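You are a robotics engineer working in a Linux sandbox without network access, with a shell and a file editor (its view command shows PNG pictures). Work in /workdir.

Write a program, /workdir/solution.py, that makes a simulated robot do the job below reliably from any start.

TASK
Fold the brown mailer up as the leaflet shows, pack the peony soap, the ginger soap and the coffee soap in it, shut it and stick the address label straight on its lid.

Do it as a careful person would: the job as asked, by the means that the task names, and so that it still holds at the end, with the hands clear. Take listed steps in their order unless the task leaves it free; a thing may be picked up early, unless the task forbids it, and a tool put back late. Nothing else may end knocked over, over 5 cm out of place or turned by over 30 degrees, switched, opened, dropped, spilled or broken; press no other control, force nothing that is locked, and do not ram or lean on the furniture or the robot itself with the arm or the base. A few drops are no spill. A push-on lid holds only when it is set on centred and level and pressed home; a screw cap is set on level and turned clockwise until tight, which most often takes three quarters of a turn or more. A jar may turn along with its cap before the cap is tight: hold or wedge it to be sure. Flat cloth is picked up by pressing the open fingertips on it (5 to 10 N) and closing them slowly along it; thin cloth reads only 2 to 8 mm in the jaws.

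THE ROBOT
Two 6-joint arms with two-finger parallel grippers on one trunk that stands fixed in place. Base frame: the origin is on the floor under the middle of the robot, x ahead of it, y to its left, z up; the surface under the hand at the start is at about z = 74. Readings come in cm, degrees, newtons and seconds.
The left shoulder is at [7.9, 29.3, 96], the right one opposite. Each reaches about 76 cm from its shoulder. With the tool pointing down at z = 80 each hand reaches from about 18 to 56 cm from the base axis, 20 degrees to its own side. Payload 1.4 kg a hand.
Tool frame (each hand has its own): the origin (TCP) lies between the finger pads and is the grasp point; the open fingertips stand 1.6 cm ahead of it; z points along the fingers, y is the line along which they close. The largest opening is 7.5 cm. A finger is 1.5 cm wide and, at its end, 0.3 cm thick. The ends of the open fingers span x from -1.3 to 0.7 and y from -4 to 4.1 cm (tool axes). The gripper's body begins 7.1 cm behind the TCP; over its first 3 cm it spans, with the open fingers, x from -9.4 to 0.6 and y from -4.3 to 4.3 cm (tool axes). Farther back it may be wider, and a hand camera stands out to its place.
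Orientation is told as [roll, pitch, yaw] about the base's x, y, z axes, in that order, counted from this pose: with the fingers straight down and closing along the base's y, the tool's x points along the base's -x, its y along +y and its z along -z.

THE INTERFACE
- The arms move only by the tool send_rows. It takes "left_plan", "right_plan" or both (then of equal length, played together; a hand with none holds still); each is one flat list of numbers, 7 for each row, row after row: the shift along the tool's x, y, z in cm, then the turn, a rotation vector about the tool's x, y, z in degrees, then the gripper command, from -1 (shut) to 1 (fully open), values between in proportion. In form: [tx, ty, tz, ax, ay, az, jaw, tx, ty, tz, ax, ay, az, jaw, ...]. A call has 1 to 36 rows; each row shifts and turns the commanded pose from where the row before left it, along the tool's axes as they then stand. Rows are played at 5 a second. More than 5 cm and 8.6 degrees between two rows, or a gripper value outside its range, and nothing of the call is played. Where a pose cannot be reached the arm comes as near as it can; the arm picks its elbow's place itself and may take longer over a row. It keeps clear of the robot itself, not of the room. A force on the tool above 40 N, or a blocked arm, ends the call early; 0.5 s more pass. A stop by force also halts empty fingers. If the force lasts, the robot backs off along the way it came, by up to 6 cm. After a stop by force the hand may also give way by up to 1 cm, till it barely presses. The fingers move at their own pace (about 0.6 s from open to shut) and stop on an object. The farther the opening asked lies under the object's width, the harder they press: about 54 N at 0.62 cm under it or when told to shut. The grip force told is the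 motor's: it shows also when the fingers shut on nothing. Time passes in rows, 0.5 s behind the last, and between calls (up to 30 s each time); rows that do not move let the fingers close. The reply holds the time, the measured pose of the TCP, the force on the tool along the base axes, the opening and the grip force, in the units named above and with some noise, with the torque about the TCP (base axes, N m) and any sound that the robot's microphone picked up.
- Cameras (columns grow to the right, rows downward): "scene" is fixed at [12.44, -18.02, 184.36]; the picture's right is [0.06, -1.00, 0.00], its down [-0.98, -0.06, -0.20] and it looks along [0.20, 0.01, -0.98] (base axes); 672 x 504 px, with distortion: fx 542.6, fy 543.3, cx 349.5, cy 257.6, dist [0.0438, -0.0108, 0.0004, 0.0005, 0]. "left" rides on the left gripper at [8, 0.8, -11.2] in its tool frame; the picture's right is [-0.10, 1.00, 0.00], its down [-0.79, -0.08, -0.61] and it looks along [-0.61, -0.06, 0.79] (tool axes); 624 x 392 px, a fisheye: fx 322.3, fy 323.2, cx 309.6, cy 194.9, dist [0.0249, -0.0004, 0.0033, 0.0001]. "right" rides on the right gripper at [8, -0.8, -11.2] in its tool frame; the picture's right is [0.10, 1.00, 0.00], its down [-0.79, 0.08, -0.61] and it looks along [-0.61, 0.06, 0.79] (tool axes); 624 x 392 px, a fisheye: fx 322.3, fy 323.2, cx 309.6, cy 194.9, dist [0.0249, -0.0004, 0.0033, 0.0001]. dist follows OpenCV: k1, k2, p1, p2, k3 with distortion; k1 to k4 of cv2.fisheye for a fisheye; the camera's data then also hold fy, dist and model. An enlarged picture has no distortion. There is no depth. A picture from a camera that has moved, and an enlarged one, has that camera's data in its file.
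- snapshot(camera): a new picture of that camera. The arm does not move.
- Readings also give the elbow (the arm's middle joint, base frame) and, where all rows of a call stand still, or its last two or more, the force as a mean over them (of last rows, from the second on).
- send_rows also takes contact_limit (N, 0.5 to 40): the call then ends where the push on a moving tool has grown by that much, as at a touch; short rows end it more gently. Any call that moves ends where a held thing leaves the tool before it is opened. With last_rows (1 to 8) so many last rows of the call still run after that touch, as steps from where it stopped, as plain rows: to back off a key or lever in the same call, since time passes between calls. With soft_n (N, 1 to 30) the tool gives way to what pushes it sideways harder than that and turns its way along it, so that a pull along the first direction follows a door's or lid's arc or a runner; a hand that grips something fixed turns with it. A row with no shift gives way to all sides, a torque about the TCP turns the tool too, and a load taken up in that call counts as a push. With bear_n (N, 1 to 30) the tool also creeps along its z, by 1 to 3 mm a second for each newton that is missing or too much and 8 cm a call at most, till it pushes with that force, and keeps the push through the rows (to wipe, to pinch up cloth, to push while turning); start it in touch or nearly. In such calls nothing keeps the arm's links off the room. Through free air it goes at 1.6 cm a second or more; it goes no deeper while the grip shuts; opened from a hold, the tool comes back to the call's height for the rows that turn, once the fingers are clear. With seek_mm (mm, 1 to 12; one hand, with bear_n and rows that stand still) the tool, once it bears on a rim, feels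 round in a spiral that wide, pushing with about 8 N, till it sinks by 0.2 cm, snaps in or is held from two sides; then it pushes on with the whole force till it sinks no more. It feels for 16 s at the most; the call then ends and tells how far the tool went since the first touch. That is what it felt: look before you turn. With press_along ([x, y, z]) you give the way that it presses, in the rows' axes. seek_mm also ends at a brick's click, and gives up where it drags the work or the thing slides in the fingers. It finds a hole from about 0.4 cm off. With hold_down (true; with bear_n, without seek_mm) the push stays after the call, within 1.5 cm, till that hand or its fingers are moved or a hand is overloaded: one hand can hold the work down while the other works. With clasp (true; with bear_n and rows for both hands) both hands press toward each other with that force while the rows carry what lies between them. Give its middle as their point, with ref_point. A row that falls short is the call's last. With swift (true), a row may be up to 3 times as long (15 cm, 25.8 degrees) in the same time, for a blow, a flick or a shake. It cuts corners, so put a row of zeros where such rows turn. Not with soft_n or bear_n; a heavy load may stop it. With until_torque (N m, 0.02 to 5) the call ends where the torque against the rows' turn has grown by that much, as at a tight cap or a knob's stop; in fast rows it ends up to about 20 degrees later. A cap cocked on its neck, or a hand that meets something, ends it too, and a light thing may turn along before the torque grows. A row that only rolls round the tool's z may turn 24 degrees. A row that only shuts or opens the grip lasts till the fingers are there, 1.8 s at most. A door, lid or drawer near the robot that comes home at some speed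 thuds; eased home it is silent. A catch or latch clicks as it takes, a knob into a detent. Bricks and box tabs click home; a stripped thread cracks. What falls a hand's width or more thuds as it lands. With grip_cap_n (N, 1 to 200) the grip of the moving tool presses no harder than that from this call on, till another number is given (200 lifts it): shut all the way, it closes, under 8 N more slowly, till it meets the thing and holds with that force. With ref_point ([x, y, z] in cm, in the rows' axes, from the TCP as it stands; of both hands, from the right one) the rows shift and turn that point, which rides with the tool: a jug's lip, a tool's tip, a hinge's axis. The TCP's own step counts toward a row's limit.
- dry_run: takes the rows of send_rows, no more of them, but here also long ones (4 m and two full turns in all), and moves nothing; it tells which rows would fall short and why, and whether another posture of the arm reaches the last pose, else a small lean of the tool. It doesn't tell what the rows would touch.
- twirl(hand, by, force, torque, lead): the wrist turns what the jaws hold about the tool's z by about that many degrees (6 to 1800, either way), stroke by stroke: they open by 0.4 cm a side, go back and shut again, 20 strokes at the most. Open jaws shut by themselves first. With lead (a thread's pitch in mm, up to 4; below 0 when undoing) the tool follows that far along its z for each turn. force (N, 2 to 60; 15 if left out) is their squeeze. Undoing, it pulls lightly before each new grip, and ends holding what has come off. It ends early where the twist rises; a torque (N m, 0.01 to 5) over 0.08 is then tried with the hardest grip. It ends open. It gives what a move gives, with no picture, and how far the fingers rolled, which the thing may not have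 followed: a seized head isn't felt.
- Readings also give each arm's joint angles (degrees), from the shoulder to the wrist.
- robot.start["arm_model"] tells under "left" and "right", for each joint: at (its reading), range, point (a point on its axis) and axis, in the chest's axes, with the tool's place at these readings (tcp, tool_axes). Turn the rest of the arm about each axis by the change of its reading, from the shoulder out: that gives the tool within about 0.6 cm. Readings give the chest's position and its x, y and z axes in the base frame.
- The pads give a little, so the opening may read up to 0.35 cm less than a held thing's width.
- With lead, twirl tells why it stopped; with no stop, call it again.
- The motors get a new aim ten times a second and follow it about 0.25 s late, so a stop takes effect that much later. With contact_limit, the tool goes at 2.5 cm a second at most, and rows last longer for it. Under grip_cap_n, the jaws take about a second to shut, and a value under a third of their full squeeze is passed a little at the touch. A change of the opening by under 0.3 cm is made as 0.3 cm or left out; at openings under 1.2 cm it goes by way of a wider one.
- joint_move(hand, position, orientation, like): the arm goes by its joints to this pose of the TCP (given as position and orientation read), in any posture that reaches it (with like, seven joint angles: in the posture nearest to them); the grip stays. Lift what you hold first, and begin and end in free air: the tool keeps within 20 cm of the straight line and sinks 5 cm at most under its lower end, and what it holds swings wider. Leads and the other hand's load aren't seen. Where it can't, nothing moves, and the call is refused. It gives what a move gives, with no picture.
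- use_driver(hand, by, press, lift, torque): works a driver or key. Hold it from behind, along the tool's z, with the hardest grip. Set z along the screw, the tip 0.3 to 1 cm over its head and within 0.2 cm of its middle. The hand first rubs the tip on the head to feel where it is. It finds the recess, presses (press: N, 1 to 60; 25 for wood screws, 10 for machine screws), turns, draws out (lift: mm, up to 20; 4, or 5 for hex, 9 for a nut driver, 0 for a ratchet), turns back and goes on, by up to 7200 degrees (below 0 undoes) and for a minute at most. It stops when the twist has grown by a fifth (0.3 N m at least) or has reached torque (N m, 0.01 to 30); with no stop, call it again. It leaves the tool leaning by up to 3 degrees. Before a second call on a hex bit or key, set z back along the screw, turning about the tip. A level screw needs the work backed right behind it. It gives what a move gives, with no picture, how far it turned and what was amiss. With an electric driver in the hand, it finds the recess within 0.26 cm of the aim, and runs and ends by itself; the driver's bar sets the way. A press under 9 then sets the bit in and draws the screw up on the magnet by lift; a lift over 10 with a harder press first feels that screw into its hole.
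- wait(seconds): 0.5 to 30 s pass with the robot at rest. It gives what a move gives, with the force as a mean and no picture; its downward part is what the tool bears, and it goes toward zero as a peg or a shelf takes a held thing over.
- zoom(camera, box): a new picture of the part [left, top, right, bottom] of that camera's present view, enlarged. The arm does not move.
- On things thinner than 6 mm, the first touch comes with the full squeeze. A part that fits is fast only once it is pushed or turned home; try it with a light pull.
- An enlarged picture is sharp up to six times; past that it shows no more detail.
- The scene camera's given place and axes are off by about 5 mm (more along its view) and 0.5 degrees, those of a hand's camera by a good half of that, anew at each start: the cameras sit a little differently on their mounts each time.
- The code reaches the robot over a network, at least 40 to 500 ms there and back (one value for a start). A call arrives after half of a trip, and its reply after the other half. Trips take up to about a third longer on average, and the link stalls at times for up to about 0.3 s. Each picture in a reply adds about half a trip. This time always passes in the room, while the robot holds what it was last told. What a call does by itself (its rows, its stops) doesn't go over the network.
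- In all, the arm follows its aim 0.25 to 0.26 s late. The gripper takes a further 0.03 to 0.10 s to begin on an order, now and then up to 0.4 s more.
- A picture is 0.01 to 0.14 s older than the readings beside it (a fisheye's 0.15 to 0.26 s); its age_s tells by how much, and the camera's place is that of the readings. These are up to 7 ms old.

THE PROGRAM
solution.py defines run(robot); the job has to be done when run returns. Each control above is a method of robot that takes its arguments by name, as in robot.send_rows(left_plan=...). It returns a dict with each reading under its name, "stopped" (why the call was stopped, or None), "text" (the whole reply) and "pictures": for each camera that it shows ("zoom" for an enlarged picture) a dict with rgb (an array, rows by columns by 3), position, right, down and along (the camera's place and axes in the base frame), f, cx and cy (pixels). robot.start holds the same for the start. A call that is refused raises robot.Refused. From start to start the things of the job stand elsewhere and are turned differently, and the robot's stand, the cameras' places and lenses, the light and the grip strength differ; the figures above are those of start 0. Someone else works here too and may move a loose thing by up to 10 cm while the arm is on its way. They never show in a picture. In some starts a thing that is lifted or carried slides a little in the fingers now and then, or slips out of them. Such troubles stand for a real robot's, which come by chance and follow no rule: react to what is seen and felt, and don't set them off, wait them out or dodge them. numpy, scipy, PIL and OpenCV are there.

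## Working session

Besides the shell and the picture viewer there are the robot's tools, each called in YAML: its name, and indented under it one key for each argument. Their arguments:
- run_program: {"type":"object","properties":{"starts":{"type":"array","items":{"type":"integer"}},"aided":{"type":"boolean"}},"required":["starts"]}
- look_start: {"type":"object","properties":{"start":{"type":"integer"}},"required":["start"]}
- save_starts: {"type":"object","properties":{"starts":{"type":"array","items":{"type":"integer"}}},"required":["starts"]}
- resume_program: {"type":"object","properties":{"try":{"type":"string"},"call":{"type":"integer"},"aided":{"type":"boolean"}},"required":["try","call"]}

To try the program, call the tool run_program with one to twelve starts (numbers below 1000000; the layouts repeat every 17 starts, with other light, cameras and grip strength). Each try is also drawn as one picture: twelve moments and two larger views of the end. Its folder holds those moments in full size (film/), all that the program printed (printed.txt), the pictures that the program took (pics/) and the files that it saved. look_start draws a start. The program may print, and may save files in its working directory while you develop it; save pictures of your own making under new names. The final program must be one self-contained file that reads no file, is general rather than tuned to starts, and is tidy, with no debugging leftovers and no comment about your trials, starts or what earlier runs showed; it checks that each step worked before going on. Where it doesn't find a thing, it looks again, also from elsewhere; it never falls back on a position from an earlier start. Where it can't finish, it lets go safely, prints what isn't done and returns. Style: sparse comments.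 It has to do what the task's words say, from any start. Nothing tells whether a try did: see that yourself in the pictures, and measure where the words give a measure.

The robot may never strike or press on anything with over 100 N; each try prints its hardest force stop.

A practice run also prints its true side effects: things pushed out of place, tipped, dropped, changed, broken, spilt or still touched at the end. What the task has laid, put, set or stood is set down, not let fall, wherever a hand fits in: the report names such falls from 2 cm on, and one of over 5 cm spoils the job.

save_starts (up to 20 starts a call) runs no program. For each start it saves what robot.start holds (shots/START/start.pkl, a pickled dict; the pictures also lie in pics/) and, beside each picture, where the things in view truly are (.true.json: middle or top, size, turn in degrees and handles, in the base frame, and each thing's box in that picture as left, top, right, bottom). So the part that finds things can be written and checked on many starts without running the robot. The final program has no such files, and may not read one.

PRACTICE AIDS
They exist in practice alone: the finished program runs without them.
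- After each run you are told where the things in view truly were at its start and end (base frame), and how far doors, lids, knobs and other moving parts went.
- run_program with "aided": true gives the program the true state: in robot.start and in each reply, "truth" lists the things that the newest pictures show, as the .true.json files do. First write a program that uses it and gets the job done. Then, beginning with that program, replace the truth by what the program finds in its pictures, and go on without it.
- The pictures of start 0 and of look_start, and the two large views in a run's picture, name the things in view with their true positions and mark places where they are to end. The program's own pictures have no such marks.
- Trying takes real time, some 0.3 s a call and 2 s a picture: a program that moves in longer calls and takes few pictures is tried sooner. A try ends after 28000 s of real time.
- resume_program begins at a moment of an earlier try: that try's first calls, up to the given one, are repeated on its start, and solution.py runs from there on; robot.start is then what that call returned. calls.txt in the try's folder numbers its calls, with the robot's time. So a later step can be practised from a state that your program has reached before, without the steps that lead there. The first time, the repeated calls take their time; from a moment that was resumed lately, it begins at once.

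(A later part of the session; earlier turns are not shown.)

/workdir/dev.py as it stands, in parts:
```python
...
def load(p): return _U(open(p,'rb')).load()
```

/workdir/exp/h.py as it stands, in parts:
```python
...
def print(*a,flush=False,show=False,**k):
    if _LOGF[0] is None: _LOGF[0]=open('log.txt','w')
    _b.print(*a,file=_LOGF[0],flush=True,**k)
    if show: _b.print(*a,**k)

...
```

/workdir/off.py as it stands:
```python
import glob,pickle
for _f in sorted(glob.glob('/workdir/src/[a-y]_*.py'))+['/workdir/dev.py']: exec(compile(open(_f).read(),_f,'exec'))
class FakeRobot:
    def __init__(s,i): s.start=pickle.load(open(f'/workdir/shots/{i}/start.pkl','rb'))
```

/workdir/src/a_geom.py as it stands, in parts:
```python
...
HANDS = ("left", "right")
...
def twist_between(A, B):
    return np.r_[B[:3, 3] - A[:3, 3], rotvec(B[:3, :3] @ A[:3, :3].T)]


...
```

View /workdir/runs/074_start0/film.png

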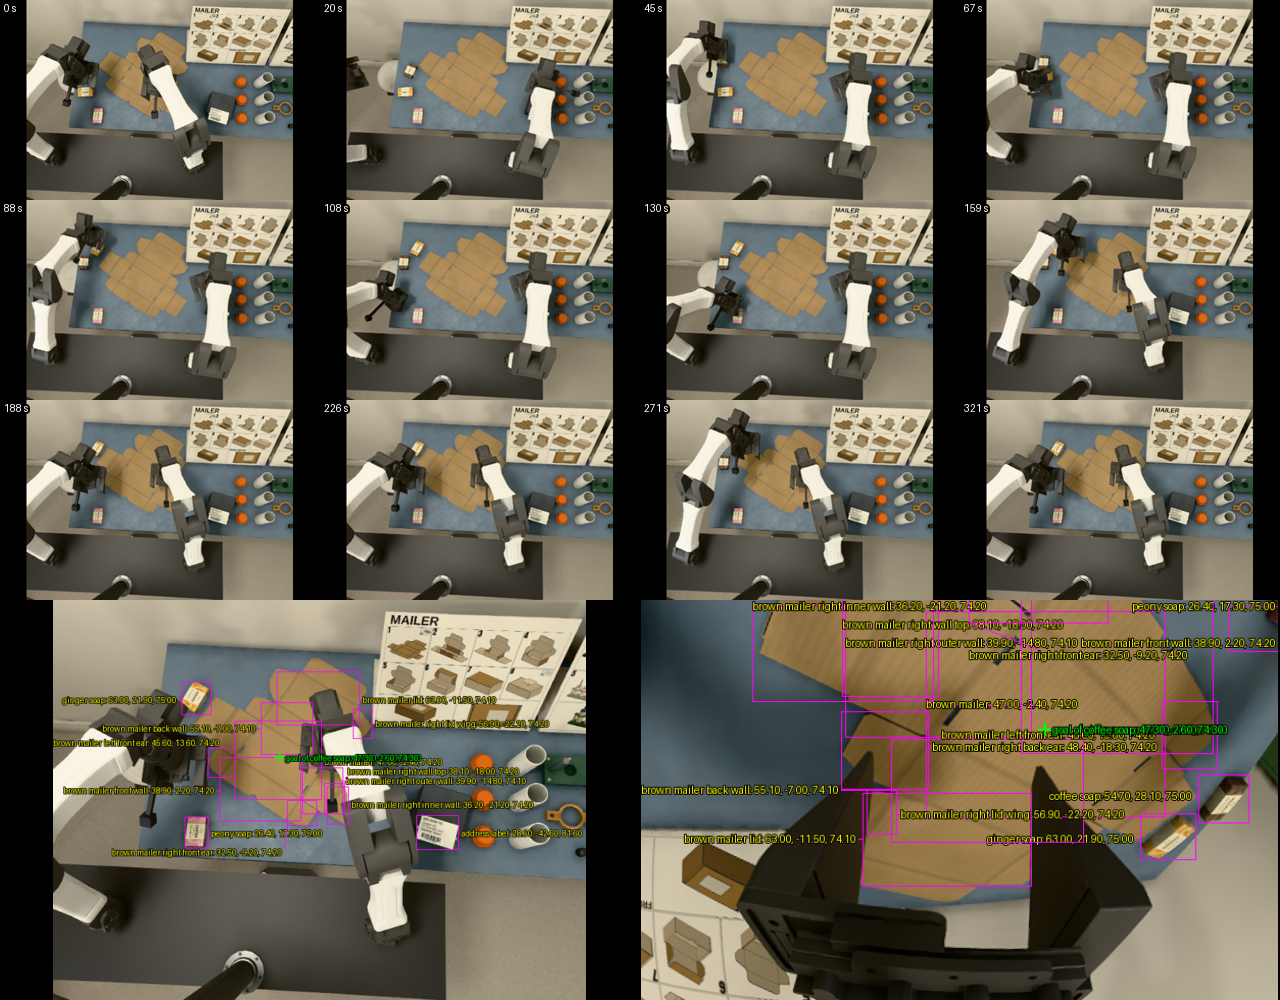

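```bash
cd /workdir && cat > lg2.py <<'E'
# python3 lg2.py run a b [hand] : logged aims and readings
import sys
exec(open('/workdir/off.py').read())
L=pickle.load(open(f'runs/{sys.argv[1]}/log.pkl','rb'))
calls=[l for l in open(f'runs/{sys.argv[1]}/calls.txt')]
print(len(L),len(calls))
E
python3 lg2.py 074_start0; sed -n 84,96p runs/074_start0/calls.txt | cut -c1-200; python3 - <<'E'
exec(open('/workdir/off.py').read())
L=pickle.load(open('runs/074_start0/log.pkl','rb'))
for i,l in enumerate(L[-14:]):
    print(i,*[f"{h[0]} aim{l[h]['aim'][:3,3].round(1)} read{l[h]['read'][:3,3].round(1)} f{l[h]['f']}" for h in HANDS],l['left']['q'],l['text'][:90])
E
```

```text
97 149
84 188.5 s send_rows
85 188.7 s snapshot
86 189.1 s snapshot
87 195.6 s send_rows
88 195.8 s snapshot
89 196.2 s snapshot
90 198.8 s send_rows
91 200.5 s send_rows
92 204.9 s send_rows
93 207.5 s send_rows
94 207.7 s snapshot
95 208.1 s snapshot
96 214.7 s send_rows
0 l aim[53.3 10.7 75.6] read[51.9 10.3 81.5] f[1.6, -0.6, 2.3] r aim[ 39.2 -13.6  76.8] read[ 39.4 -13.7  77.5] f[0.1, -0.8, 3.4] [19.1, 62.4, 0.0, 47.4, 61.9, 83.3, 22.2] 
1 l aim[52.5 11.8 72.4] read[51.  11.  78.3] f[-0.4, -0.7, 3.3] r aim[ 37.6 -14.7  74.5] read[ 39.2 -13.8  76.2] f[0.3, -0.2, 6.3] [19.1, 63.9, 0.0, 51.8, 58.4, 84.3, 21.7] 
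2 l aim[36.8 14.3 75.3] read[35.1 14.7 78.9] f[7.3, -0.9, -1.9] r aim[ 40.1 -12.7  75.6] read[ 40.8 -13.2  76.4] f[-3.7, -2.7, 3.5] [21.5, 31.4, 0.0, 110.8, 34.9, 83.9, 24.2] 
3 l aim[35.4 13.9 90.2] read[33.6 13.9 93.8] f[-0.8, 1.4, -4.1] r aim[ 41.5 -13.7  87.8] read[ 40.9 -13.8  86.6] f[-1.2, 0.1, -4.0] [23.7, 15.6, 0.0, 96.5, 63.9, 83.9, 25.9] 
4 l aim[53.9 10.3 84.3] read[52.6  9.9 90.1] f[-3.1, 0.6, 0.4] r aim[ 40.1 -14.9  84.5] read[ 40.3 -14.6  85.5] f[0.1, -0.1, 2.4] [19.2, 63.6, 0.0, 25.4, 79.9, 83.3, 22.5] 
5 l aim[53.4 10.5 75.6] read[51.5 10.2 80.8] f[5.8, -2.6, 1.8] r aim[ 39.8 -14.7  76.8] read[ 40.1 -14.6  77.7] f[0.2, 0.4, 3.5] [19.3, 62.2, 0.0, 49.4, 60.7, 83.3, 22.6] 
6 l aim[52.6 11.6 72.4] read[51.1 10.8 78.4] f[0.3, -0.5, 2.9] r aim[ 38.2 -15.7  74.5] read[ 39.5 -14.8  76.1] f[0.0, 2.4, 6.6] [19.3, 64.1, 0.0, 51.2, 58.5, 84.7, 22.3] 
7 l aim[36.8 14.4 75.3] read[35.  14.9 79.3] f[6.6, -1.8, -3.0] r aim[ 38.2 -13.1  76. ] read[ 39.6 -13.9  76.3] f[7.5, -1.2, 0.5] [21.4, 30.5, 0.0, 111.3, 35.3, 84.1, 24.2] 
8 l aim[35.2 14.1 90.6] read[33.4 14.3 94.3] f[0.1, 1.2, -3.9] r aim[ 40.4 -14.4  87.6] read[ 39.9 -14.4  86.5] f[-0.4, 1.0, -3.7] [23.3, 14.8, 0.0, 96.3, 65.0, 84.0, 25.6] 
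9 l aim[54.  10.6 84.4] read[52.8 10.1 89.8] f[-5.1, 0.9, 0.8] r aim[ 39.2 -13.6  84.5] read[ 39.5 -13.8  85.4] f[1.9, -0.6, 3.2] [19.0, 63.8, 0.0, 25.7, 79.3, 83.2, 21.9] 
10 l aim[53.4 10.8 75.6] read[51.9 10.5 81.1] f[3.2, -1.8, 1.3] r aim[ 39.1 -13.6  76.8] read[ 39.4 -13.7  77.8] f[-0.3, -0.4, 4.3] [18.9, 62.1, 0.0, 49.0, 60.7, 83.1, 22.0] 
11 l aim[52.5 11.8 72.4] read[51.1 11.2 78.2] f[2.9, -2.5, 2.5] r aim[ 37.5 -14.7  74.6] read[ 38.9 -13.9  76.2] f[-0.3, 0.6, 6.9] [18.9, 63.6, 0.0, 52.5, 57.7, 84.6, 22.0] 
12 l aim[36.8 14.3 75.3] read[35.  14.8 79.2] f[7.4, -1.4, -1.5] r aim[ 40.1 -12.7  75.7] read[ 40.9 -13.3  76.4] f[-5.0, -3.4, 3.7] [21.4, 30.5, 0.0, 111.6, 34.7, 84.0, 24.0] 
13 l aim[35.2 14.  90.5] read[33.4 14.4 94.2] f[-2.9, 1.4, -3.2] r aim[ 41.6 -13.8  87.7] read[ 41.1 -13.8  86.6] f[-0.7, 0.8, -3.6] [23.0, 14.4, 0.0, 97.3, 64.1, 83.9, 25.2] 
```

```bash
cd /workdir && python3 - <<'E'
exec(open('/workdir/off.py').read())
L=pickle.load(open('runs/074_start0/log.pkl','rb'))
for i,l in enumerate(L[20:58]):
    h='left';print(i+20,f"aim{l[h]['aim'][:3,3].round(1)} d{twist_between(l[h]['aim'],l[h]['read']).round(1)}",l['left']['q'],l['text'][60:190])
E
grep -n "falls short\|as far as" -r runs/0[0-6]*/printed.txt | head -8 | cut -c1-260
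```

```text
20 aim[38.  27.2 84. ] d[-0.4 -0.5 -0.8 -0.6  1.2  0.3] [5.1, 18.5, 0.0, 117.0, 41.8, 74.2, -73.6] 
21 aim[44.  28.5 83.7] d[-0.2 -0.2 -0.7  0.4  1.2 -0.8] [-0.1, 16.5, 0.0, 124.6, 13.3, 72.2, -54.1] 
22 aim[47.  26.4 78.3] d[-0.9  0.2  0.1 -0.1  0.9 -0.3] [2.8, 27.7, 0.0, 121.6, 4.5, 73.4, -51.9] 
23 aim[45.6 26.5 75.2] d[ 0.1  0.1  1.  -0.1 -0.2 -0.4] [2.9, 30.9, 0.0, 122.7, 0.9, 73.5, -51.8] 
24 aim[45.6 26.5 75.2] d[ 0.4  0.1  1.  -0.2 -1.1 -0.2] [2.9, 31.2, 0.0, 122.8, -0.3, 73.5, -51.7] 
25 aim[62.1 21.6 77.7] d[ 0.1  0.   0.6 -0.5 -0.9 -1.1] [10.8, 60.1, 0.0, 62.0, 28.6, 94.2, -14.4] 
26 aim[61.6 21.7 73.6] d[ 0.7  0.   2.8 -0.4 -1.6 -0.3] [10.8, 61.7, 0.0, 63.4, 25.0, 94.8, -13.8] 
27 aim[63.  21.5 84.1] d[ 0.2  0.2 -1.7  0.4 -0.1 -0.1] [10.8, 56.9, 0.0, 59.3, 31.9, 95.2, -13.9] 
28 aim[26.4 16.6 84.2] d[ 0.4 -0.2 -0.2 -0.5  0.   0.9] [43.1, 12.7, 0.0, 124.9, 56.3, 90.6, -111.4] 
29 aim[25.7 18.1 78.3] d[-0.2 -0.4  1.2 -0.1  0.6  0.1] [42.7, 16.6, 0.0, 133.1, 44.8, 90.6, -111.5] ow 3 (row 3: the arm would meet the robot's body; short by 0.7 cm and 0.0 degrees)
30 aim[25.5 18.5 77.9] d[ 0.3 -1.   1.6 -1.2 -0.7 -0.1] [42.7, 16.6, 0.0, 133.1, 43.8, 90.6, -111.6] ow 1 (row 1: the arm would meet the robot's body; short by 0.6 cm and 1.0 degrees)
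31 aim[25.5 18.7 77.8] d[ 0.4 -1.1  1.6 -1.1 -0.9 -0.4] [42.6, 16.7, 0.0, 133.2, 43.6, 90.8, -111.5] 
32 aim[25.4 18.7 76.8] d[ 0.4 -1.1  2.6 -1.1 -0.9 -0.4] [42.6, 16.7, 0.0, 133.2, 43.6, 90.8, -111.5] ow 1 (row 1: the arm would meet the robot's body; short by 1.0 cm and 0.0 degrees)
33 aim[25.5 18.7 76.9] d[ 0.4 -1.   2.4 -0.9 -0.7 -0.3] [42.6, 16.9, 0.0, 133.2, 43.7, 90.8, -111.5] 
34 aim[27.5 26.  79.8] d[ 0.2 -0.1  1.8  0.6  0.4 -1.8] [5.5, 13.3, 0.0, 130.9, 39.5, 75.6, -29.8] 
35 aim[27.  26.1 75.9] d[ 0.9 -0.2  2.5  0.2 -1.  -1. ] [5.2, 19.0, 0.0, 132.8, 31.9, 75.3, -29.3] 
36 aim[28.2 26.  83.5] d[ 0.5 -0.3  1.3  0.1 -1.  -0.9] [5.3, 9.1, 0.0, 126.8, 45.8, 75.3, -29.1] 
37 aim[42.4 30.4 96.8] d[-0.2 -0.6  0.8 -0.7  2.6 -0.4] [8.2, -1.5, 0.0, 111.7, 43.8, 92.4, -74.7] 
38 aim[26.3 18.1 83.7] d[ 0.6 -0.1  2.5  0.  -1.4 -0.3] [19.8, 5.5, 0.0, 127.5, 43.2, 75.4, 0.9] 
39 aim[25.9 17.3 78.5] d[ 0.6 -0.4  2.7 -0.7 -0.7 -0.4] [22.1, 12.9, 0.0, 132.9, 30.2, 75.4, 3.5] 
40 aim[25.6 18.  77.9] d[ 0.5 -0.8  2.7 -0.9 -0.9 -0.9] [22.0, 13.5, 0.0, 134.0, 29.0, 75.9, 3.9] 
41 aim[25.8 18.3 77.9] d[ 0.4 -0.9  2.6 -0.8 -0.5  0. ] [21.4, 13.8, 0.0, 134.0, 28.9, 75.9, 3.6] 
42 aim[25.8 18.3 75.9] d[ 0.6 -0.8  2.6 -0.7 -0.3 -0.1] [21.3, 17.6, 0.0, 135.0, 24.2, 75.9, 3.3] 
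43 aim[25.8 18.3 75.9] d[ 0.5 -0.8  2.5 -0.7 -0.5 -0. ] [21.3, 17.6, 0.0, 135.4, 23.7, 75.9, 3.3] 
44 aim[27.3 17.7 83.5] d[ 0.4 -0.7  1.3 -0.8 -0.8 -0.1] [21.1, 7.6, 0.0, 128.8, 37.4, 75.9, 3.2] 
45 aim[26.8 16.2 84.1] d[ 0.2 -0.4  2.1  0.3  0.5  1. ] [43.8, 10.5, 0.0, 121.8, 60.9, 90.8, -111.1] 
46 aim[25.6 17.7 78.3] d[ 0.6 -0.9  2.8 -0.7 -0.6 -0.9] [43.7, 14.8, 0.0, 130.5, 48.0, 90.8, -111.0] 
47 aim[25.3 18.2 77.8] d[ 0.5 -0.9  2.8 -0.9 -0.9 -0.9] [43.3, 15.1, 0.0, 131.9, 46.8, 90.8, -111.0] 
48 aim[25.2 18.1 77.7] d[ 0.7 -0.7  2.7 -0.6 -1.3 -1. ] [42.9, 15.2, 0.0, 131.9, 46.5, 90.5, -111.0] 
49 aim[25.1 18.1 75.7] d[ 0.7 -0.6  3.8 -0.4 -1.1 -0.8] [42.7, 16.7, 0.0, 132.8, 44.4, 90.4, -111.0] ow 2 (row 2: the arm would meet the robot's body; short by 1.1 cm and 0.0 degrees)
50 aim[25.1 18.1 75.7] d[ 0.6 -0.5  3.6 -0.3 -1.1 -0.9] [42.7, 16.9, 0.0, 133.1, 44.0, 90.5, -110.9] 
51 aim[26.3 17.1 83.3] d[ 0.4 -0.3  2.4 -0.2 -0.8 -0.9] [42.6, 8.1, 0.0, 125.6, 58.1, 90.4, -111.1] 
52 aim[51.6  9.5 83. ] d[ 0.2 -0.8  4.2 -0.8 -0.8 -1.5] [21.0, 67.0, 0.0, 25.4, 79.6, 84.1, 24.3] 
53 aim[51.8  9.4 75.6] d[ 0.3 -0.8  4.  -0.  -0.5 -0.3] [20.9, 66.5, 0.0, 43.6, 61.8, 84.0, 24.4] 
54 aim[50.9 10.4 72.5] d[ 0.6 -1.2  4.8 -1.3 -1.  -0.1] [20.9, 67.7, 0.0, 46.7, 59.2, 84.9, 23.9] 
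55 aim[36.9 14.5 75.2] d[ 0.2  0.   2.7  1.   0.8 -0.4] [21.0, 36.0, 0.0, 105.6, 35.4, 84.5, 23.7] 
56 aim[37.5 13.7 89.3] d[ 0.2  0.   2.6  0.7  0.6 -0.3] [21.7, 24.4, 0.0, 88.7, 62.9, 84.4, 24.1] 
57 aim[53.4 10.5 84.5] d[-0.5 -0.4  5.3 -0.4 -3.3  0. ] [19.1, 67.7, 0.0, 17.8, 83.5, 83.5, 22.3] ow 7 (row 7: joint 4 at its end (1 is at the shoulder); short by 1.9 cm and 0.0 degrees)
runs/004_start0/printed.txt:21:right hand out of reach, approached as far as the arm can: row 11 (row 11: joint 4 at its end (1 is at the shoulder); short by 1.8 cm and 0.0 degrees)
runs/005_start16/printed.txt:2:z1.5 t=3.4 l [ 0.18 29.26  4.65] d[0. 0. 0.] f[-0.2 -0.9  3.4] w0.0 r [-0.02 -5.63  4.09] d[0. 0. 0.] f[-0.   2.2  2.9] w0.0 M[30.5, -0.2, 74.1] -80.0 0  |left hand out of reach, approached as far as the arm can: row 3 (row 3: th
runs/005_start16/printed.txt:3:z1 t=4.3 l [ 0.29 29.27  4.61] d[0. 0. 0.] f[0.3 0.  3.2] w0.0 r [ 0.15 -5.62  3.31] d[0. 0. 0.] f[-0.7  0.8  3.3] w0.0 M[30.5, -0.2, 74.1] -80.0 0  |left hand out of reach, approached as far as the arm can: row 1 (row 1: the arm
runs/005_start16/printed.txt:4:z0.5 t=5.1 l [ 0.29 29.27  4.61] d[0. 0. 0.] f[0.5 0.3 2.8] w0.0 r [ 0.13 -5.76  2.76] d[0. 0. 0.] f[0.5 0.7 3.3] w0.0 M[30.5, -0.2, 74.1] -80.0 0  |left hand out of reach, approached as far as the arm can: row 1 (row 1: the arm 
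runs/005_start16/printed.txt:5:z0 t=5.9 l [ 0.28 29.27  4.6 ] d[0. 0. 0.] f[-0.6 -0.8  2. ] w0.0 r [-0.01 -5.91  2.29] d[0. 0. 0.] f[-1.2  0.4  2.5] w0.0 M[30.5, -0.2, 74.1] -80.0 0  |left hand out of reach, approached as far as the arm can: row 1 (row 1: the 
runs/005_start16/printed.txt:6:z-0.5 t=6.8 l [ 0.27 29.27  4.6 ] d[0. 0. 0.] f[0.9 0.5 3.4] w0.0 r [ 0.06 -5.88  1.98] d[0. 0. 0.] f[-0.5  1.6  3.3] w0.0 M[30.5, -0.2, 74.1] -80.0 0  |left hand out of reach, approached as far as the arm can: row 1 (row 1: the 
runs/005_start16/printed.txt:7:z-1 t=7.6 l [ 0.27 29.27  4.6 ] d[0. 0. 0.] f[0.7 0.2 2.2] w0.0 r [ 0.06 -5.88  1.95] d[0. 0. 0.] f[-1.8  0.3  7. ] w0.0 M[30.5, -0.2, 74.1] -80.0 0  |left hand out of reach, approached as far as the arm can: row 1 (row 1: the ar
runs/005_start16/printed.txt:8:z-1.5 t=8.4 l [ 0.25 29.26  4.6 ] d[0. 0. 0.] f[1.1 0.6 4.2] w0.0 r [ 0.05 -5.87  1.91] d[0. 0. 0.] f[-2.2 -0.   9.6] w0.0 M[30.5, -0.2, 74.1] -80.0 0  |left hand out of reach, approached as far as the arm can: row 1 (row 1: the 
```

```bash
cd /workdir && grep -v "^seek\|^plan \[\]" runs/074_start4/printed.txt | sed -n 1,62p | cut -c1-200
```

```text
  look10 [1144 1226] [42.   7.9 18.6] [ 0.6  0.2 -0.6] 
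found [42.03  7.89 18.63] {'ginger': array([45.1, 38.3, 82.6]), 'coffee': array([60.1, 37. , 73. ]), 'peony': array([34.3, 38.6, 80.4])} [ 54.46 -24.97   0.63] 29.5 46.5
== call 13 t18 survey
plan [[39.0, 4.0, 0.0], [39.0, 8.0, -5.0]] ['ginger'] M[0.6 0. ] -1  
ginger (0, 15, 0, 0, 0) [-0.12 0.08 1.6 ] 0.74 M[0.6 0. ] -1  
soap l[12.5 28. 0.5] e[-0. 0. -0.1][-0. -0. -0.] x[-0. 0. -1.] w4.5 g29 M[0.6 0. ] -1  
laid [47.5 40. 0. ] 14 l[15. 28.7 0.5] e[-0.5 -0. 0.2][ 0. 1. -0.] x[ 1. 0. -3.] w4.5 g29 M[0.6 0. ] -1  
plan [[39.0, 4.0, 0.0], [39.0, 8.0, -5.0]] [] M[0.6 0. ] -1  
  look26 [358 381] [42.2  8.  18.6] [ 0.4  0.1 -0.6] 
slid l[ 2.7 13.5 0.4] e[ 0.1 -0.3 0.1][-1. -0. -0.] x[ 2. -1. -5.] w0.0 g42 r[-8.6 12. 0.3] e[-0. 0.2 0. ][-0. -0. 0.] x[-2. -1. -6.] w0.0 g41 M[-0.7 -0. ] -14  
  look32 [422 450] [41.   7.7  4.7] [0.5 0.1 0.3] 
plan [[39.0, 4.0, 0.0], [39.0, 8.0, -5.0]] [] M[0.5 0.1] 0  
  look35 [369 392] [41.   7.7  4.6] [0.5 0.1 0.4] 
slid l[ 0.8 14.5 0.3] e[0.4 0.3 0. ][ 1. -1. -0.] x[ 2. 0. -5.] w0.0 g45 r[-4. 13.5 0.3] e[0.4 0.2 0.1][-0. -1. 1.] x[-3. -1. -6.] w0.0 g42 M[-0.3 0.4] -7  
  look41 [405 428] [40.2  7.9 -1.7] [ 0.5  0.1 -0.3] 
plan [[39.0, 4.0, 0.0], [39.0, 8.0, -5.0]] [] M[0.5 0.1] -0  
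  look44 [364 393] [40.2  7.9 -1.7] [ 0.5  0.1 -0.3] 
slid l[-0.7 14. 0.3] e[-0.4 0. 0. ][ 0. 1. -0.] x[-2. -0. -5.] w0.0 g46 r[-1.6 14. 0.3] e[0.4 0.1 0. ][-0. -0. 0.] x[-3. -1. -6.] w0.0 g45 M[-0.2 0.2] -1  
  look50 [388 420] [39.4  7.9 -2.9] [ 0.6  0.2 -0.1] 
  look53 [430 450] [39.4  7.9 -2.9] [ 0.6  0.2 -0.1] 
  look56 [419 439] [39.4  7.9 -2.9] [ 0.6  0.2 -0.1] 
  look59 [373 411] [39.4  7.9 -2.8] [ 0.6  0.2 -0.2] 
  look62 [416 446] [39.4  7.9 -2.8] [ 0.6  0.2 -0.2] 
== call 62 t111 calibrated
* the front flap would not lift way 8 ease 11 at [39.41 7.92 -2.78] M[0.6 0.2] -0  
  look65 [ 84 126] [39.4  7.9 -2.8] [ 0.6  0.2 -0.2] 
clamp r[-9.6 6.3 0.1] e[-0.1 0.3 -0.1][ 1. -1. -1.] x[ -0. 0. -12.] w6.6 g15 M[0.6 0.2] -0  
rolled r[-8.2 6. 2.9] e[0. 0. 0.2][ 0. -1. -1.] x[ 1. 0. -13.] w6.4 g17 M[0.6 0.2] -0 F49 
  look73 [117 140] [39.3  8.1 -3.6] [0.5 0.  0.6] F28/25
== call 73 t137 ok
* the left back ear flap would not lift way 0 ease 14 at [39.25 8.08 -3.58] M[0.5 0.1] 1  
  look76 [109 119] [39.3  7.9 -3.5] [0.5 0.2 0.5] 
clamp l[ 8.4 13.5 -0. ] e[-0.2 -0.1 -0.2][-0. 0. 0.] x[ -0. 0. -13.] w5.1 g4 M[0.5 0.4] 0  
rolled l[ 8.9 12.2 2.7] e[0.3 0.1 0.3][-1. -0. -0.] x[-0. -1. -9.] w4.6 g9 M[0.4 0.4] 0 lbe56 
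  look83 [116 131] [39.3  8.1 -2.5] [ 0.4  0.3 -0.5] 
== call 83 t160 ok
* the left inner flap would not lift way 0 ease 14 at [39.32 8.15 -2.49] M[0.4 0.3] -1  
  look85 [ 88 113] [39.3  8.2 -2.5] [ 0.4  0.2 -0.5] 
clamp l[-0.2 22.1 0.1] e[-0.2 0.3 -0. ][ 0. -0. 0.] x[ -0. -0. -12.] w6.1 g3 M[0.4 0.7] -1  
rolled l[ 0.1 20.5 3.7] e[0.1 0.4 0.7][ 0. 0. -0.] x[-0. -2. -9.] w5.2 g8 M[0.4 0.6] -1 li60 
  look91 [110 139] [39.1  8.4 -2.6] [ 0.6  0.3 -0.4] li22/26 F27/24
== call 91 t178 ok
plan ['peony'] M[0.6 0.3] -0  
peony (0, 15, 0, 0, 0) [-0.18 0.38 -1. ] 0.91 M[0.6 0.3] -0  
soap l[-6.4 30.3 0.6] e[-0.1 0. -0. ][-0. -0. -0.] x[-0. 0. -1.] w4.6 g28 M[0.6 0.3] -0  
laid [35.5 42. 0. ] 13 l[-5.8 33.3 0.6] e[-0.6 -0.1 0.2][-1. 1. 0.] x[ 1. 1. -5.] w4.6 g29 M[0.6 0.3] -0  
* the right back ear flap would not lift way 5 ease 14 at [39.12 8.4 -2.56] M[0.6 0.3] -0  
  look101 [109 122] [39.2  8.3 -2.3] [ 0.5  0.4 -0.7] F27/24
clamp l[ 8.1 -13.5 -0.1] e[-0.5 0.1 -0.2][-0. 1. -0.] x[ 0. 0. -14.] w5.2 g11 M[0.4 0.2] -1  
rolled l[ 7.6 -12.3 1.7] e[-1. -0.2 -0.8][ 1. 2. -1.] x[-1. 3. -7.] w3.9 M[0.3 0.5] -1  
  look109 [124 131] [39.   8.7 -2.6] [ 0.6  0.2 -0.4] F27/24
== call 109 t220 NOT DONE
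* the right back ear flap would not lift way 5 ease 14 at [38.99 8.69 -2.59] M[0.6 0.2] -0  
  look111 [ 49 123] [39.   8.7 -2.7] [ 0.6  0.2 -0.3] F27/24
clamp l[ 8.1 -13.7 0. ] e[-0.5 -0.1 -0.1][-0. 1. -1.] x[ 0. 0. -14.] w5.1 g6 M[ 0.5 -0. ] -0  
rolled l[ 7.6 -12.3 1.7] e[-1. -0.2 -0.7][ 0. 2. -1.] x[-1. 2. -9.] w3.9 M[0.4 0.3] -1  
  look117 [125 132] [39.4  8.4 -0.5] [ 0.4  0.4 -0.5] F27/24
== call 117 t239 NOT DONE
* the right back ear flap would not lift way 5 ease 14 at [39.41 8.44 -0.51] M[0.4 0.4] -0  
  look119 [110 123] [39.4  8.4 -0.5] [ 0.4  0.4 -0.5] F27/24
clamp l[ 8.2 -13.5 -0.1] e[-0.4 0.1 -0.2][-0. 0. -0.] x[ 0. 0. -13.] w5.1 g6 M[0.4 0.2] -0  
rolled l[ 7.6 -12.2 1.6] e[-1. -0.1 -0.8][ 1. 1. -1.] x[-1. 3. -8.] w3.8 M[0.2 0.6] -1  
```

```bash
cd /workdir && grep -v "^seek\|^plan \[\]" runs/074_start1/printed.txt | cut -c1-190 | grep -v "^release\|^arc\|^roll " | head -175
```

```text
  look10 [1153 1266] [45.7 -0.3  0.5] [ 0.4  0.2 -1.5] 
found [45.74 -0.34  0.48] {'peony': array([29.6, 28.7, 96.2]), 'ginger': array([ 38.2,  28.5, 121.2]), 'coffee': array([ 64.9,  25.3, 155.8])} [ 48.52 -31.08 -23.65] 24.5 36.5
== call 10 t10 survey
plan [[37.5, 0.0, -10.0], [40.5, 0.0, 0.0]] ['ginger'] M[0.4 0.2] -1  
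ginger (0, 4, 180, 0, 0) [-0.2 -0.2 0.8] 0.77 M[0.4 0.2] -1  
soap l[-7.6 28.8 0.6] e[-0.1 0.1 -0. ][ 0. -0. 0.] x[-0. -0. 0.] w4.6 g27 M[0.4 0.2] -1  
laid [ 46.5 32. 180. ] 14 l[ 0.8 32.4 0.6] e[-0.2 0.1 0.3][0. 1. 0.] x[ 1. 0. -4.] w4.6 g27 M[0.4 0.2] -1  
plan [[37.5, 0.0, -10.0], [40.5, 0.0, 0.0]] [] M[0.4 0.2] -1  
  look22 [381 415] [45.8 -0.3  0.4] [ 0.3  0.2 -1.4] 
slid l[-5.1 14.5 0.4] e[0.1 0.2 0.1][ 1. 0. -0.] x[ 2. 0. -6.] w0.0 g41 r[-4.8 13.7 0.2] e[ 0.7 0. -0. ][ 0. -1. 1.] x[ 1. -1. -4.] w0.0 g38 M[-3.2 0.5] -1  
  look28 [423 456] [42.2  0.   0.5] [ 0.5  0.2 -1.5] 
plan [[37.5, 0.0, -10.0], [40.5, 0.0, 0.0]] [] M[0.5 0.2] -1  
  look31 [371 399] [42.2  0.   0.5] [ 0.5  0.2 -1.5] 
slid l[-1.9 14.1 0.5] e[-0.3 0.2 0.2][-0. 0. 0.] x[-2. -1. -7.] w0.0 g41 r[-1.8 14.2 0.3] e[ 0.1 0.2 -0. ][-0. -0. -0.] x[-3. -0. -5.] w0.0 g37 M[-0.9 0.2] -1  
  look37 [382 415] [40.9  0.1  0.2] [ 0.4  0.1 -1.2] 
  look40 [448 458] [41.   0.1  0.2] [ 0.3  0.1 -1.2] 
  look43 [412 432] [41.   0.1  0.2] [ 0.3  0.1 -1.2] 
  look46 [394 411] [41.   0.1  0.2] [ 0.3  0.1 -1.2] 
  look49 [421 442] [41.   0.1  0.2] [ 0.3  0.1 -1.2] 
== call 49 t86 calibrated
* the front flap would not lift way 2 ease 11 at [40.95 0.09 0.19] M[0.3 0.1] -1  
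  look52 [133 134] [41.   0.1  0.1] [ 0.3  0.1 -1.1] 
clamp l[-10.1 6.1 0. ] e[-0.6 0.1 -0.1][ 1. 1. -0.] x[ 0. -0. -13.] w6.4 g5 M[0. 0.2] -1  
rolled l[-8.3 6. 2.8] e[-0. 0. 0.1][ 1. -1. -1.] x[ 1. 0. -13.] w6.2 g16 M[0. 0.2] -1 F47 
  look59 [130 144] [40.3 -0.1  2.1] [ 0.2  0.2 -1.1] 
== call 59 t111 ok
* the left back ear flap would not lift way 2 ease 11 at [40.26 -0.07 2.06] M[0.2 0.2] -1  
  look61 [112 124] [40.3 -0.1  2. ] [ 0.2  0.2 -1. ] 
clamp l[ 8.1 13.6 -0.1] e[-0.5 0. -0.3][-0. 1. -0.] x[ 1. 0. -13.] w5.2 g4 M[0.1 0.6] -1  
rolled l[ 8.8 11.9 2.7] e[ 0.2 -0.2 0.2][-0. 0. -1.] x[ -1. 0. -10.] w4.8 g8 M[0.1 0.6] -1 lbe56 
  look67 [113 130] [40.2  0.6  2.9] [ 0.1  0.3 -0.9] 
== call 67 t130 ok
* the left inner flap would not lift way 1 ease 14 at [40.17 0.62 2.92] M[0.1 0.3] -1  
  look69 [ 99 117] [40.1  0.7  2.9] [ 0.2  0.2 -0.9] 
clamp l[-0.3 22.3 -0.1] e[-0.3 0.5 -0.2][ 0. 1. -0.] x[ 0. 0. -13.] w6.1 g4 M[0.1 0.7] -1  
rolled l[ 0.2 20.1 3.3] e[0.2 0.1 0.3][-0. 0. -0.] x[ -0. -1. -10.] w5.8 g8 M[0.1 0.7] -1 li59 lt2 
  look75 [112 131] [39.7  1.5  2.8] [ 0.3  0.3 -0.8] 
== call 75 t148 ok
plan ['peony'] M[0.3 0.3] -1  
peony (0, 15, 0, 0, 0) [-0.24 0.38 0.2 ] 0.95 M[0.3 0.3] -1  
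soap l[-9. 28.2 0.5] e[-0. 0.1 -0.1][-0. -0. -0.] x[-0. -0. 1.] w4.5 g26 M[0.3 0.3] -1  
laid [ 52.5 24. -15. ] 13 l[13.6 22.1 0.6] e[-0.4 0.2 0.2][ 0. 1. -0.] x[ 1. -1. -4.] w4.5 g26 M[0.3 0.3] -1  
* the right back ear flap would not lift way 2 ease 11 at [39.67 1.47 2.83] M[0.3 0.3] -1  
  look87 [112 126] [39.7  1.6  3. ] [ 0.3  0.2 -1. ] 
clamp r[ 8.7 14.1 0.1] e[ 0.1 0.5 -0. ][0. 0. 1.] x[ 0. -0. -14.] w5.1 g3 M[ 0.3 -0.1] -1  
rolled r[ 8.9 12.7 2.4] e[0.3 0.4 0.1][ 0. -0. -0.] x[-2. -1. -9.] w4.8 g7 M[ 0.3 -0.1] -1 rbe51 
  look95 [113 131] [39.8  1.3  2.1] [ 0.1  0.2 -1.1] rbe18/21
== call 95 t192 ok
* the right inner flap would not lift way 2 ease 14 at [39.78 1.33 2.14] M[0.1 0.2] -1  
  look97 [100 127] [39.7  1.4  2. ] [ 0.2  0.1 -1. ] rbe18/21
clamp r[-0.2 22.1 0.1] e[-0.2 0.3 -0. ][ 1. -0. 0.] x[ -0. -0. -13.] w6.2 g8 M[ 0.1 -0.3] -0  
rolled r[-0.1 20.3 3. ] e[-0.1 0.3 0. ][ 0. 1. -0.] x[ -0. -1. -10.] w6.1 g10 M[ 0.1 -0.2] -0 ri60 
  look103 [108 134] [39.5  0.9  2.4] [ 0.3  0.2 -0.4] rbe18/21
== call 103 t210 ok
* the front would not stand up way 0 ease 14 at [39.47 0.94 2.4 ] M[0.3 0.1] -0  
  look107 [262 280] [39.5  1.   2.5] [ 0.3  0.1 -0.5] rbe18/21
over l[0.3 6.6 3.2] e[-1.1 0.1 0.9][-0. 3. -0.] x[ 14. -8. -25.] w5.0 M[0.5 0.2] -2 F148 lfe-28 rfe-28 
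  look120 [433 526] [39.6  1.1  1.6] [ 0.4  0.1 -0.6] lfe-42/-39 rbe18/21
== call 120 t246 ok
* the left front ear would not stay in way 0 ease 14 at [39.6 1.07 1.6 ] M[0.4 0.1] -1  
over l[-5.2 7.4 4.1] e[-0.1 0.2 0.1][0. 1. 0.] x[-3. -2. -4.] w0.0 g41 r[-5.9 5.6 4.1] e[ 0.2 0.1 -0.3][ 0. 0. -1.] x[-0. -0. -9.] w0.2 g54 M[0.4 0.2] 0 F88 lfe172 
  look133 [427 515] [39.6  1.2  2.6] [ 0.3  0.1 -0.6] lfe97/93 rbe18/21
== call 133 t275 ok
* the right front ear would not stay in way 0 ease 14 at [39.6 1.18 2.59] M[0.3 0.1] -1  
over l[-5.9 5.8 4.4] e[ 0.1 0.3 -0. ][ 0. 0. -1.] x[ 0. -0. -10.] w0.3 g54 r[-5.2 7.5 4. ] e[-0.1 0.3 0.1][0. 0. 0.] x[-4. -1. -2.] w0.0 g41 M[0.4 0. ] -2 rfe172 
  look146 [411 486] [39.7  1.1  1.6] [ 0.3  0.2 -0.6] lfe97/92 rbe18/21
== call 146 t304 ok
* the left back ear would not stand up way 0 ease 14 at [39.69 1.1 1.63] M[0.3 0.2] -1  
  look150 [298 356] [39.7  1.1  1.6] [ 0.3  0.2 -0.6] rbe18/21 lfe97/92
over l[8.4 4.3 1.9] e[-0.2 -0.1 -0.3][-0. 0. -0.] x[ 0. -1. -3.] w5.0 M[0.3 0.2] -1 lbe172 
  look160 [444 516] [39.8  1.   1.5] [ 0.2  0.3 -0.5] lfe96/92 lbe99/96 rbe18/21
== call 160 t336 ok
* the right back ear would not stand up way 0 ease 14 at [39.76 0.99 1.48] M[0.2 0.3] -0  
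  look163 [288 361] [39.8  1.   1.4] [ 0.2  0.3 -0.4] lfe96/92 lbe99/96
over r[8.7 4.2 2. ] e[ 0.2 -0.1 -0.2][-0. 0. -0.] x[ 1. -1. -4.] w5.0 M[0.2 0.3] -0 rbe172 
  look173 [481 534] [39.7  1.1  1.6] [ 0.2  0.2 -0.6] lfe95/90 lbe99/96
== call 173 t367 ok
* the left side did not lock way 1 ease 14 at [39.67 1.13 1.65] M[0.2 0.2] -1  
raised r[ 7.3 10.7 4.2] e[ 0.2 0.2 -0.4][ 1. -1. 1.] x[ -0. 0. -11.] w0.2 g54 M[0.3 0.2] -2 B28 rbe90 
raised l[ 4.1 10.8 4.3] e[-0.9 0.3 -0.5][-0. 2. 0.] x[ -1. 1. -12.] w0.2 g54 M[-0.1 0.4] 0 B55 lbe89 rbe87 
raised r[ 2.5 10.6 3.9] e[-0.5 0.1 -0.1][ 1. 0. -0.] x[ -0. 0. -17.] w0.2 g54 M[-0.5 0.1] 1 B85 lbe78 lfe86 L-2 rbe92 
  look187 [124 221] [38.9  1.1  3.7] [ 0.3  0.1 -0.7] rbe97/92
  !! 193 |stopped in row 4 (left hand): the held thing left the tool; the commanded pose is now the measured one
  !! 195 |left hand out of reach, approached as far as the arm can: row 9 (row 9: the arm would meet the robot's body; short by 0.4 cm and 1.0 degrees) |heard: click, click
press l[ 1.4 10. 0.7] e[-1. -0.1 -1. ][-0. 2. -1.] x[ 0. 3. -17.] w1.0 M[0.6 0. ] -2 lbe90 li99 lt81 rbe90 |left hand out of reach, approached as far as the arm can: row 9 (row 9: the arm wo
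  !! 198 |stopped in row 2 (right hand): the force on the tool passed its limit at 40 N (the readings are from after the stop); the commanded pose is now the measured one
  look203 [424 652] [39.3  1.1  1.9] [ 0.2  0.  -0.9] lt90/83 rfe93/84 li90/97 rbe97/85
== call 203 t424 ok
plan [[37.5, 0.0, -10.0]] [] M[0.2 0. ] -1  
wall l[ 2.2 10.5 2.5] e[-0.3 -0.1 -0.1][-0. -0. 0.] x[ 2. -0. -2.] w0.9 g53 M[0.2 0.3] -1 li98 
  look211 [418 662] [ 37.3   0.1 -10.4] [ 0.1  0.3 -0.6] lt90/81 rfe93/84 li90/98 rbe97/85
* the right side did not lock way 0 ease 12 at [ 37.29 0.12 -10.42] M[0.1 0.3] -1  
wall l[ 2.3 10.8 2.4] e[-0.1 0.1 -0.2][-0. 0. 0.] x[-2. 0. 2.] w0.9 g54 M[0.1 0.5] -1  
  look216 [197 304] [ 37.3   0.3 -10.3] [ 0.2  0.3 -0.7] li90/100 lt90/81 rfe93/84
  !! 223 |stopped in row 4 (right hand): the held thing left the tool; the commanded pose is now the measured one
press r[ 2.1 10.5 1.3] e[-0.4 0.5 -0.4][1. 0. 1.] x[ 2. 1. -19.] w1.0 g3 M[0.2 0.5] 0 ri98 rt82 |heard: click, click
  look231 [453 625] [ 37.4   0.5 -10.2] [ 0.2  0.2 -0.8] rt90/86 ri90/93
== call 231 t472 ok
* the peony soap is not packed way 0 ease 14 at [ 37.38 0.51 -10.22] M[0.2 0.2] -1  
peony (0.8, 36, 0, 0, 0) [-0.8 -0.26 -6.6 ] 0.66 M[0.2 0.2] -1  
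  !! 237 |stopped in row 3 (left hand): the force on the tool passed its limit at 40 N (the readings are from after the stop); the commanded pose is now the measured one
soap l[10.2 25.1 0.2] e[0. 0. 0.][ 0. -0. 0.] x[-0. -0. 0.] w5.2 M[0.2 0.2] -1  
  look241 [222 297] [ 37.4   0.5 -10.2] [ 0.2  0.2 -0.8] rt90/86
slot l[1.5 5.8 1.3] e[-0.1 0.2 0.3][-0. 0. 0.] x[ 2. -0. -2.] w4.6 g25 M[0.2 0.2] -1  
  look248 [186 285] [ 37.4   0.6 -10.2] [ 0.2  0.1 -0.8] rt90/86
bands 17 M[0.1 0.2] -1  
== call 248 t498 ok
* the ginger soap is not packed way 0 ease 14 at [ 37.45 0.56 -10.18] M[0.1 0.2] -1  
ginger (0, 30, 180, 0, 0) [-0.3 0.22 0. ] 0.97 M[0.1 0.2] -1  
soap l[ 3.1 32.7 0.6] e[0.1 0. 0. ][ 0. -0. 0.] x[ 1. 0. -2.] w4.6 g27 M[0.1 0.2] -1  
  look258 [212 292] [ 37.4   0.6 -10.2] [ 0.2  0.1 -0.8] rt90/86 ri90/93
slot l[0.8 0.1 1.1] e[-0. 0.1 0.4][0. 1. 1.] x[ 3. -1. -5.] w4.6 g26 M[0.1 0.2] -1  
  look265 [172 286] [ 37.4   0.5 -10.2] [ 0.2  0.2 -0.8] rt90/86
bands 29 M[0.1 0.2] -1  
== call 265 t526 ok
* the coffee soap is not packed way 0 ease 14 at [ 37.45 0.55 -10.18] M[0.1 0.2] -1  
coffee (0.8, 36, 180, 0, 0) [ 0.04 -0.04 0. ] 0.87 M[0.1 0.2] -1  
soap l[23.4 28.7 0.2] e[-0.1 -0.3 -0.4][-1. 0. -0.] x[ 1. -0. -1.] w4.6 g27 M[0.1 0.2] -1  
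  look274 [206 302] [ 37.5   0.5 -10.2] [ 0.1  0.2 -0.8] rt90/86 ri90/93
  !! 278 |left hand out of reach, approached as far as the arm can: row 1 (row 1: the arm would meet the other arm; short by 0.6 cm and 1.0 degrees)
slot l[ 1.5 -5.6 3.4] e[-0.1 0. 0.4][-0. -0. 0.] x[ 2. -2. -4.] w4.5 g27 M[0.1 0.2] -1  |left hand out of reach, approached as far as the arm can: row 1 (row 1: the arm would meet the other 
  look281 [173 283] [ 37.5   0.5 -10.2] [ 0.1  0.2 -0.8] rt90/86 ri90/93
bands 47 M[0.1 0.2] -1  
== call 281 t552 ok
* the lid is not shut way 0 ease 8 at [ 37.45 0.55 -10.17] M[0.1 0.2] -1  
  look284 [434 651] [ 37.5   0.5 -10. ] [ 0.1  0.2 -1. ] rt90/86 ri90/93
turned l[ 3.6 10.7 13.2] e[-0.3 0. 0. ][-0. 0. 2.] x[-1. -0. 1.] w0.2 g54 r[ 5.9 8. 13.9] e[ 0.1 -0.1 -0.1][-0. 0. 0.] x[ 0. 1. -8.] w0.2 g54 M[-0. 0.2] -0 lw65 
start l[ 3.4 12. 14.3] e[ 0. -0.1 0.2][ 0. -0. -0.] x[ 0. -0. -0.] w3.9 r[ 5.7 8. 13.9] e[ 0.1 -0.1 -0.1][-0. 0. 0.] x[ 0. 1. -8.] w0.2 g54 M[0.1 0.2] -1  
swept l[ 2.7 9.8 14.4] e[ 0.1 -0.2 0.3][-0. 0. 0.] x[-0. -2. -0.] w4.7 r[ 5.6 8. 14. ] e[ 0.1 -0.1 -0.1][-0. 0. 0.] x[-0. -2. -7.] w0.2 g54 M[0.1 0.2] -1 lw96 
swept l[ 2.8 7.1 14.6] e[-0.3 -0.6 0.5][-1. 1. -0.] x[ 1. -3. -1.] w3.6 r[ 5.6 8. 14. ] e[ 0. -0.1 -0.1][-0. 0. -0.] x[-0. -3. -7.] w0.2 g54 M[0.1 0.2] -1 lw136 
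swept l[ 5. 6.7 14.5] e[-0.3 0.3 0.5][-0. 1. 0.] x[ 2. -2. -2.] w0.6 g49 r[ 5.6 8.1 13.9] e[ 0. -0. -0.2][-0. -0. -0.] x[-0. 1. -8.] w0.2 g54 M[0.1 0.2] -0 lw172 
turned l[ 5.4 6.2 14.3] e[-0.4 -0.1 0.2][-0. 0. -1.] x[ 2. -0. -9.] w0.6 g48 r[ 3.9 11.2 13. ] e[ 0. 0.5 -0.1][-0. 0. 3.] x[ 4. -3. -6.] w0.2 g54 M[ 0.1 -0.5] -0 rw67 
start l[ 5. 6.3 14.3] e[-0.4 -0.1 0.2][-0. 0. -1.] x[ 1. -0. -8.] w0.6 g48 r[ 3.3 12.2 13.8] e[-0. 0.1 -0.2][1. 0. 0.] x[ 0. -1. 0.] w3.9 M[ 0.1 -0.5] -0 rw66 
swept l[ 5. 6.1 14.4] e[-0.4 -0.2 0.3][-0. 0. -1.] x[ 1. -3. -8.] w0.6 g47 r[ 2.1 9.7 14.2] e[-0.4 -0.2 0.1][-1. 1. -1.] x[ 1. -2. -1.] w4.7 M[ 0.1 -0.5] -0 rw109 
swept l[ 5. 6.1 14.4] e[-0.3 -0.2 0.3][-0. 0. -1.] x[ 1. -3. -8.] w0.6 g48 r[ 2.6 7.2 14.5] e[-0.5 -0.5 0.5][-2. 1. -1.] x[ 1. -4. -2.] w3.6 M[ 0.1 -0.5] -0 rw140 
swept l[ 5. 6.2 14.3] e[-0.4 -0.1 0.3][-0. 1. -1.] x[ 1. 0. -8.] w0.6 g48 r[ 5. 6.4 14.4] e[-0.3 0. 0.3][-0. 0. -0.] x[ 1. -1. -1.] w0.8 g41 M[ 0.1 -0.5] -0 rw172 
turned l[ 5.1 1.6 19.4] e[0.9 1.1 0.6][-8. 5. 5.] x[-9. 3. 1.] w2.7 g54 M[ 2.9 -0.3] 12 tilt12 z75.9 lw103 L33 rw168 T19 
start l[ 5.9 1.1 23.1] e[0.7 0.1 0.8][-1. -2. 1.] x[-0. -3. -7.] w3.2 M[3.3 0.3] -0 B91 L8 rw172 T7 
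t49 l[ 5.5 0.8 22.9] e[ 2.5 -0.2 2. ][-1. -7. 0.] x[-4. -2. -7.] w4.5 r[ 6.3 5.9 13.9] e[ 1. -0.4 -0.1][-1. -6. -2.] x[-1. 5. -1.] w0.8 g47 M[2.4 0.1] -0 L7 
t68 l[ 5.4 0.8 22.5] e[ 3.2 -0.2 2.6][-2. -9. 0.] x[ -4. -1. -11.] w5.3 r[ 6.3 5.9 13.8] e[ 1. -0.4 -0.2][-0. -7. -2.] x[-1. 5. -1.] w0.8 g46 M[2.4 0. ] 1  
t87 l[ 6.3 0.9 20.8] e[ 4.5 -0.1 2.2][ -2. -12. 1.] x[ -4. -1. -11.] w5.5 r[ 6.1 5.9 14. ] e[ 0.8 -0.4 -0. ][-1. -7. -3.] x[-3. 4. -2.] w0.8 g47 M[2.4 0. ] 1  
t102 l[ 6.6 1. 19.8] e[ 4.9 -0. 2.1][ -3. -13. 1.] x[ -4. -1. -12.] w5.1 r[ 6.2 6. 13.9] e[ 0.9 -0.3 -0.1][-1. -7. -3.] x[-3. 4. -2.] w0.8 g47 M[2.4 0. ] 1  
t116 l[ 5.6 1.7 17.4] e[3.6 0.7 0.6][-0. -9. 1.] x[ -4. -3. -10.] w3.5 r[ 5.2 5.5 14. ] e[-0.1 -0.9 -0. ][-1. -6. -4.] x[-2. 5. -1.] w0.8 g48 M[1.1 0.2] 4  
corner l[ 2.8 1.7 16.6] e[ 0.9 0.7 -0.2][ 2. -3. 0.] x[-1. -1. -5.] w3.5 M[-0.3 -0.3] 10 L14 rw103 T4 
stop r[8.9 1.2 3.4] e[-0.1 0.1 -0.5][ 0. 1. -0.] x[ 0. -1. -1.] w5.0 M[-0.5 -0.3] 10 L28 
low44 l[-0.6 2. 12.6] e[3. 1. 0.7][ 2. -6. 2.] x[ 3. -4. -9.] w3.8 r[4.1 2. 4.1] e[-2.3 0.5 -0.4][ 2. 5. -0.] x[-1. -1. -0.] w5.0 M[-2.6 -0.6] 14  
low56 l[-1.6 1.9 11.2] e[2.7 0.9 1.4][ 1. -5. 3.] x[ 6. -6. -10.] w3.8 r[3.7 2. 4. ] e[-2.8 0.5 -0.5][ 2. 7. -0.] x[-1. -1. -0.] w5.0 M[-3.2 -0.7] 16 L39 
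low66 l[-1.6 1.8 10.1] e[3.1 0.8 2.2][ 1. -6. 3.] x[ 8. -6. -9.] w3.8 r[3.5 2. 4.1] e[-2.9 0.5 -0.4][ 2. 7. -0.] x[-1. -1. -0.] w5.0 M[-3.3 -0.7] 16 L49 
opened l[-0.9 1.1 10.6] e[1. 0.1 1. ][-1. -1. 1.] x[ 1. -2. -8.] w6.8 M[-8.2 -1.4] 23 F90 L70 
pressed l[-1.8 1.3 8.7] e[0.5 0.3 1.9][-2. 1. 3.] x[ 13. -13. -32.] w7.1 M[-8.6 -1.3] 24 L78 
  look335 [187 431] [27.7  0.1 16.4] [ 0.2  0.4 -0.4] rw100/103 rt90/85 ri90/94 T53/1 lw100/103 L47/44
== call 335 t665 NOT DONE
Traceback (most recent call last):
  File "solution.py", line 2465, in run
    work(job,tasks)
    ~~~~^^^^^^^^^^^
  File "solution.py", line 2341, in work
    raise Failed(task.trouble)
<run_path>.Failed: the lid is not shut
Traceback (most recent call last):
  File "solution.py", line 2465, in run
    work(job,tasks)
    ~~~~^^^^^^^^^^^
  File "solution.py", line 2341, in work
    raise Failed(task.trouble)
<run_path>.Failed: the lid is not shut
```

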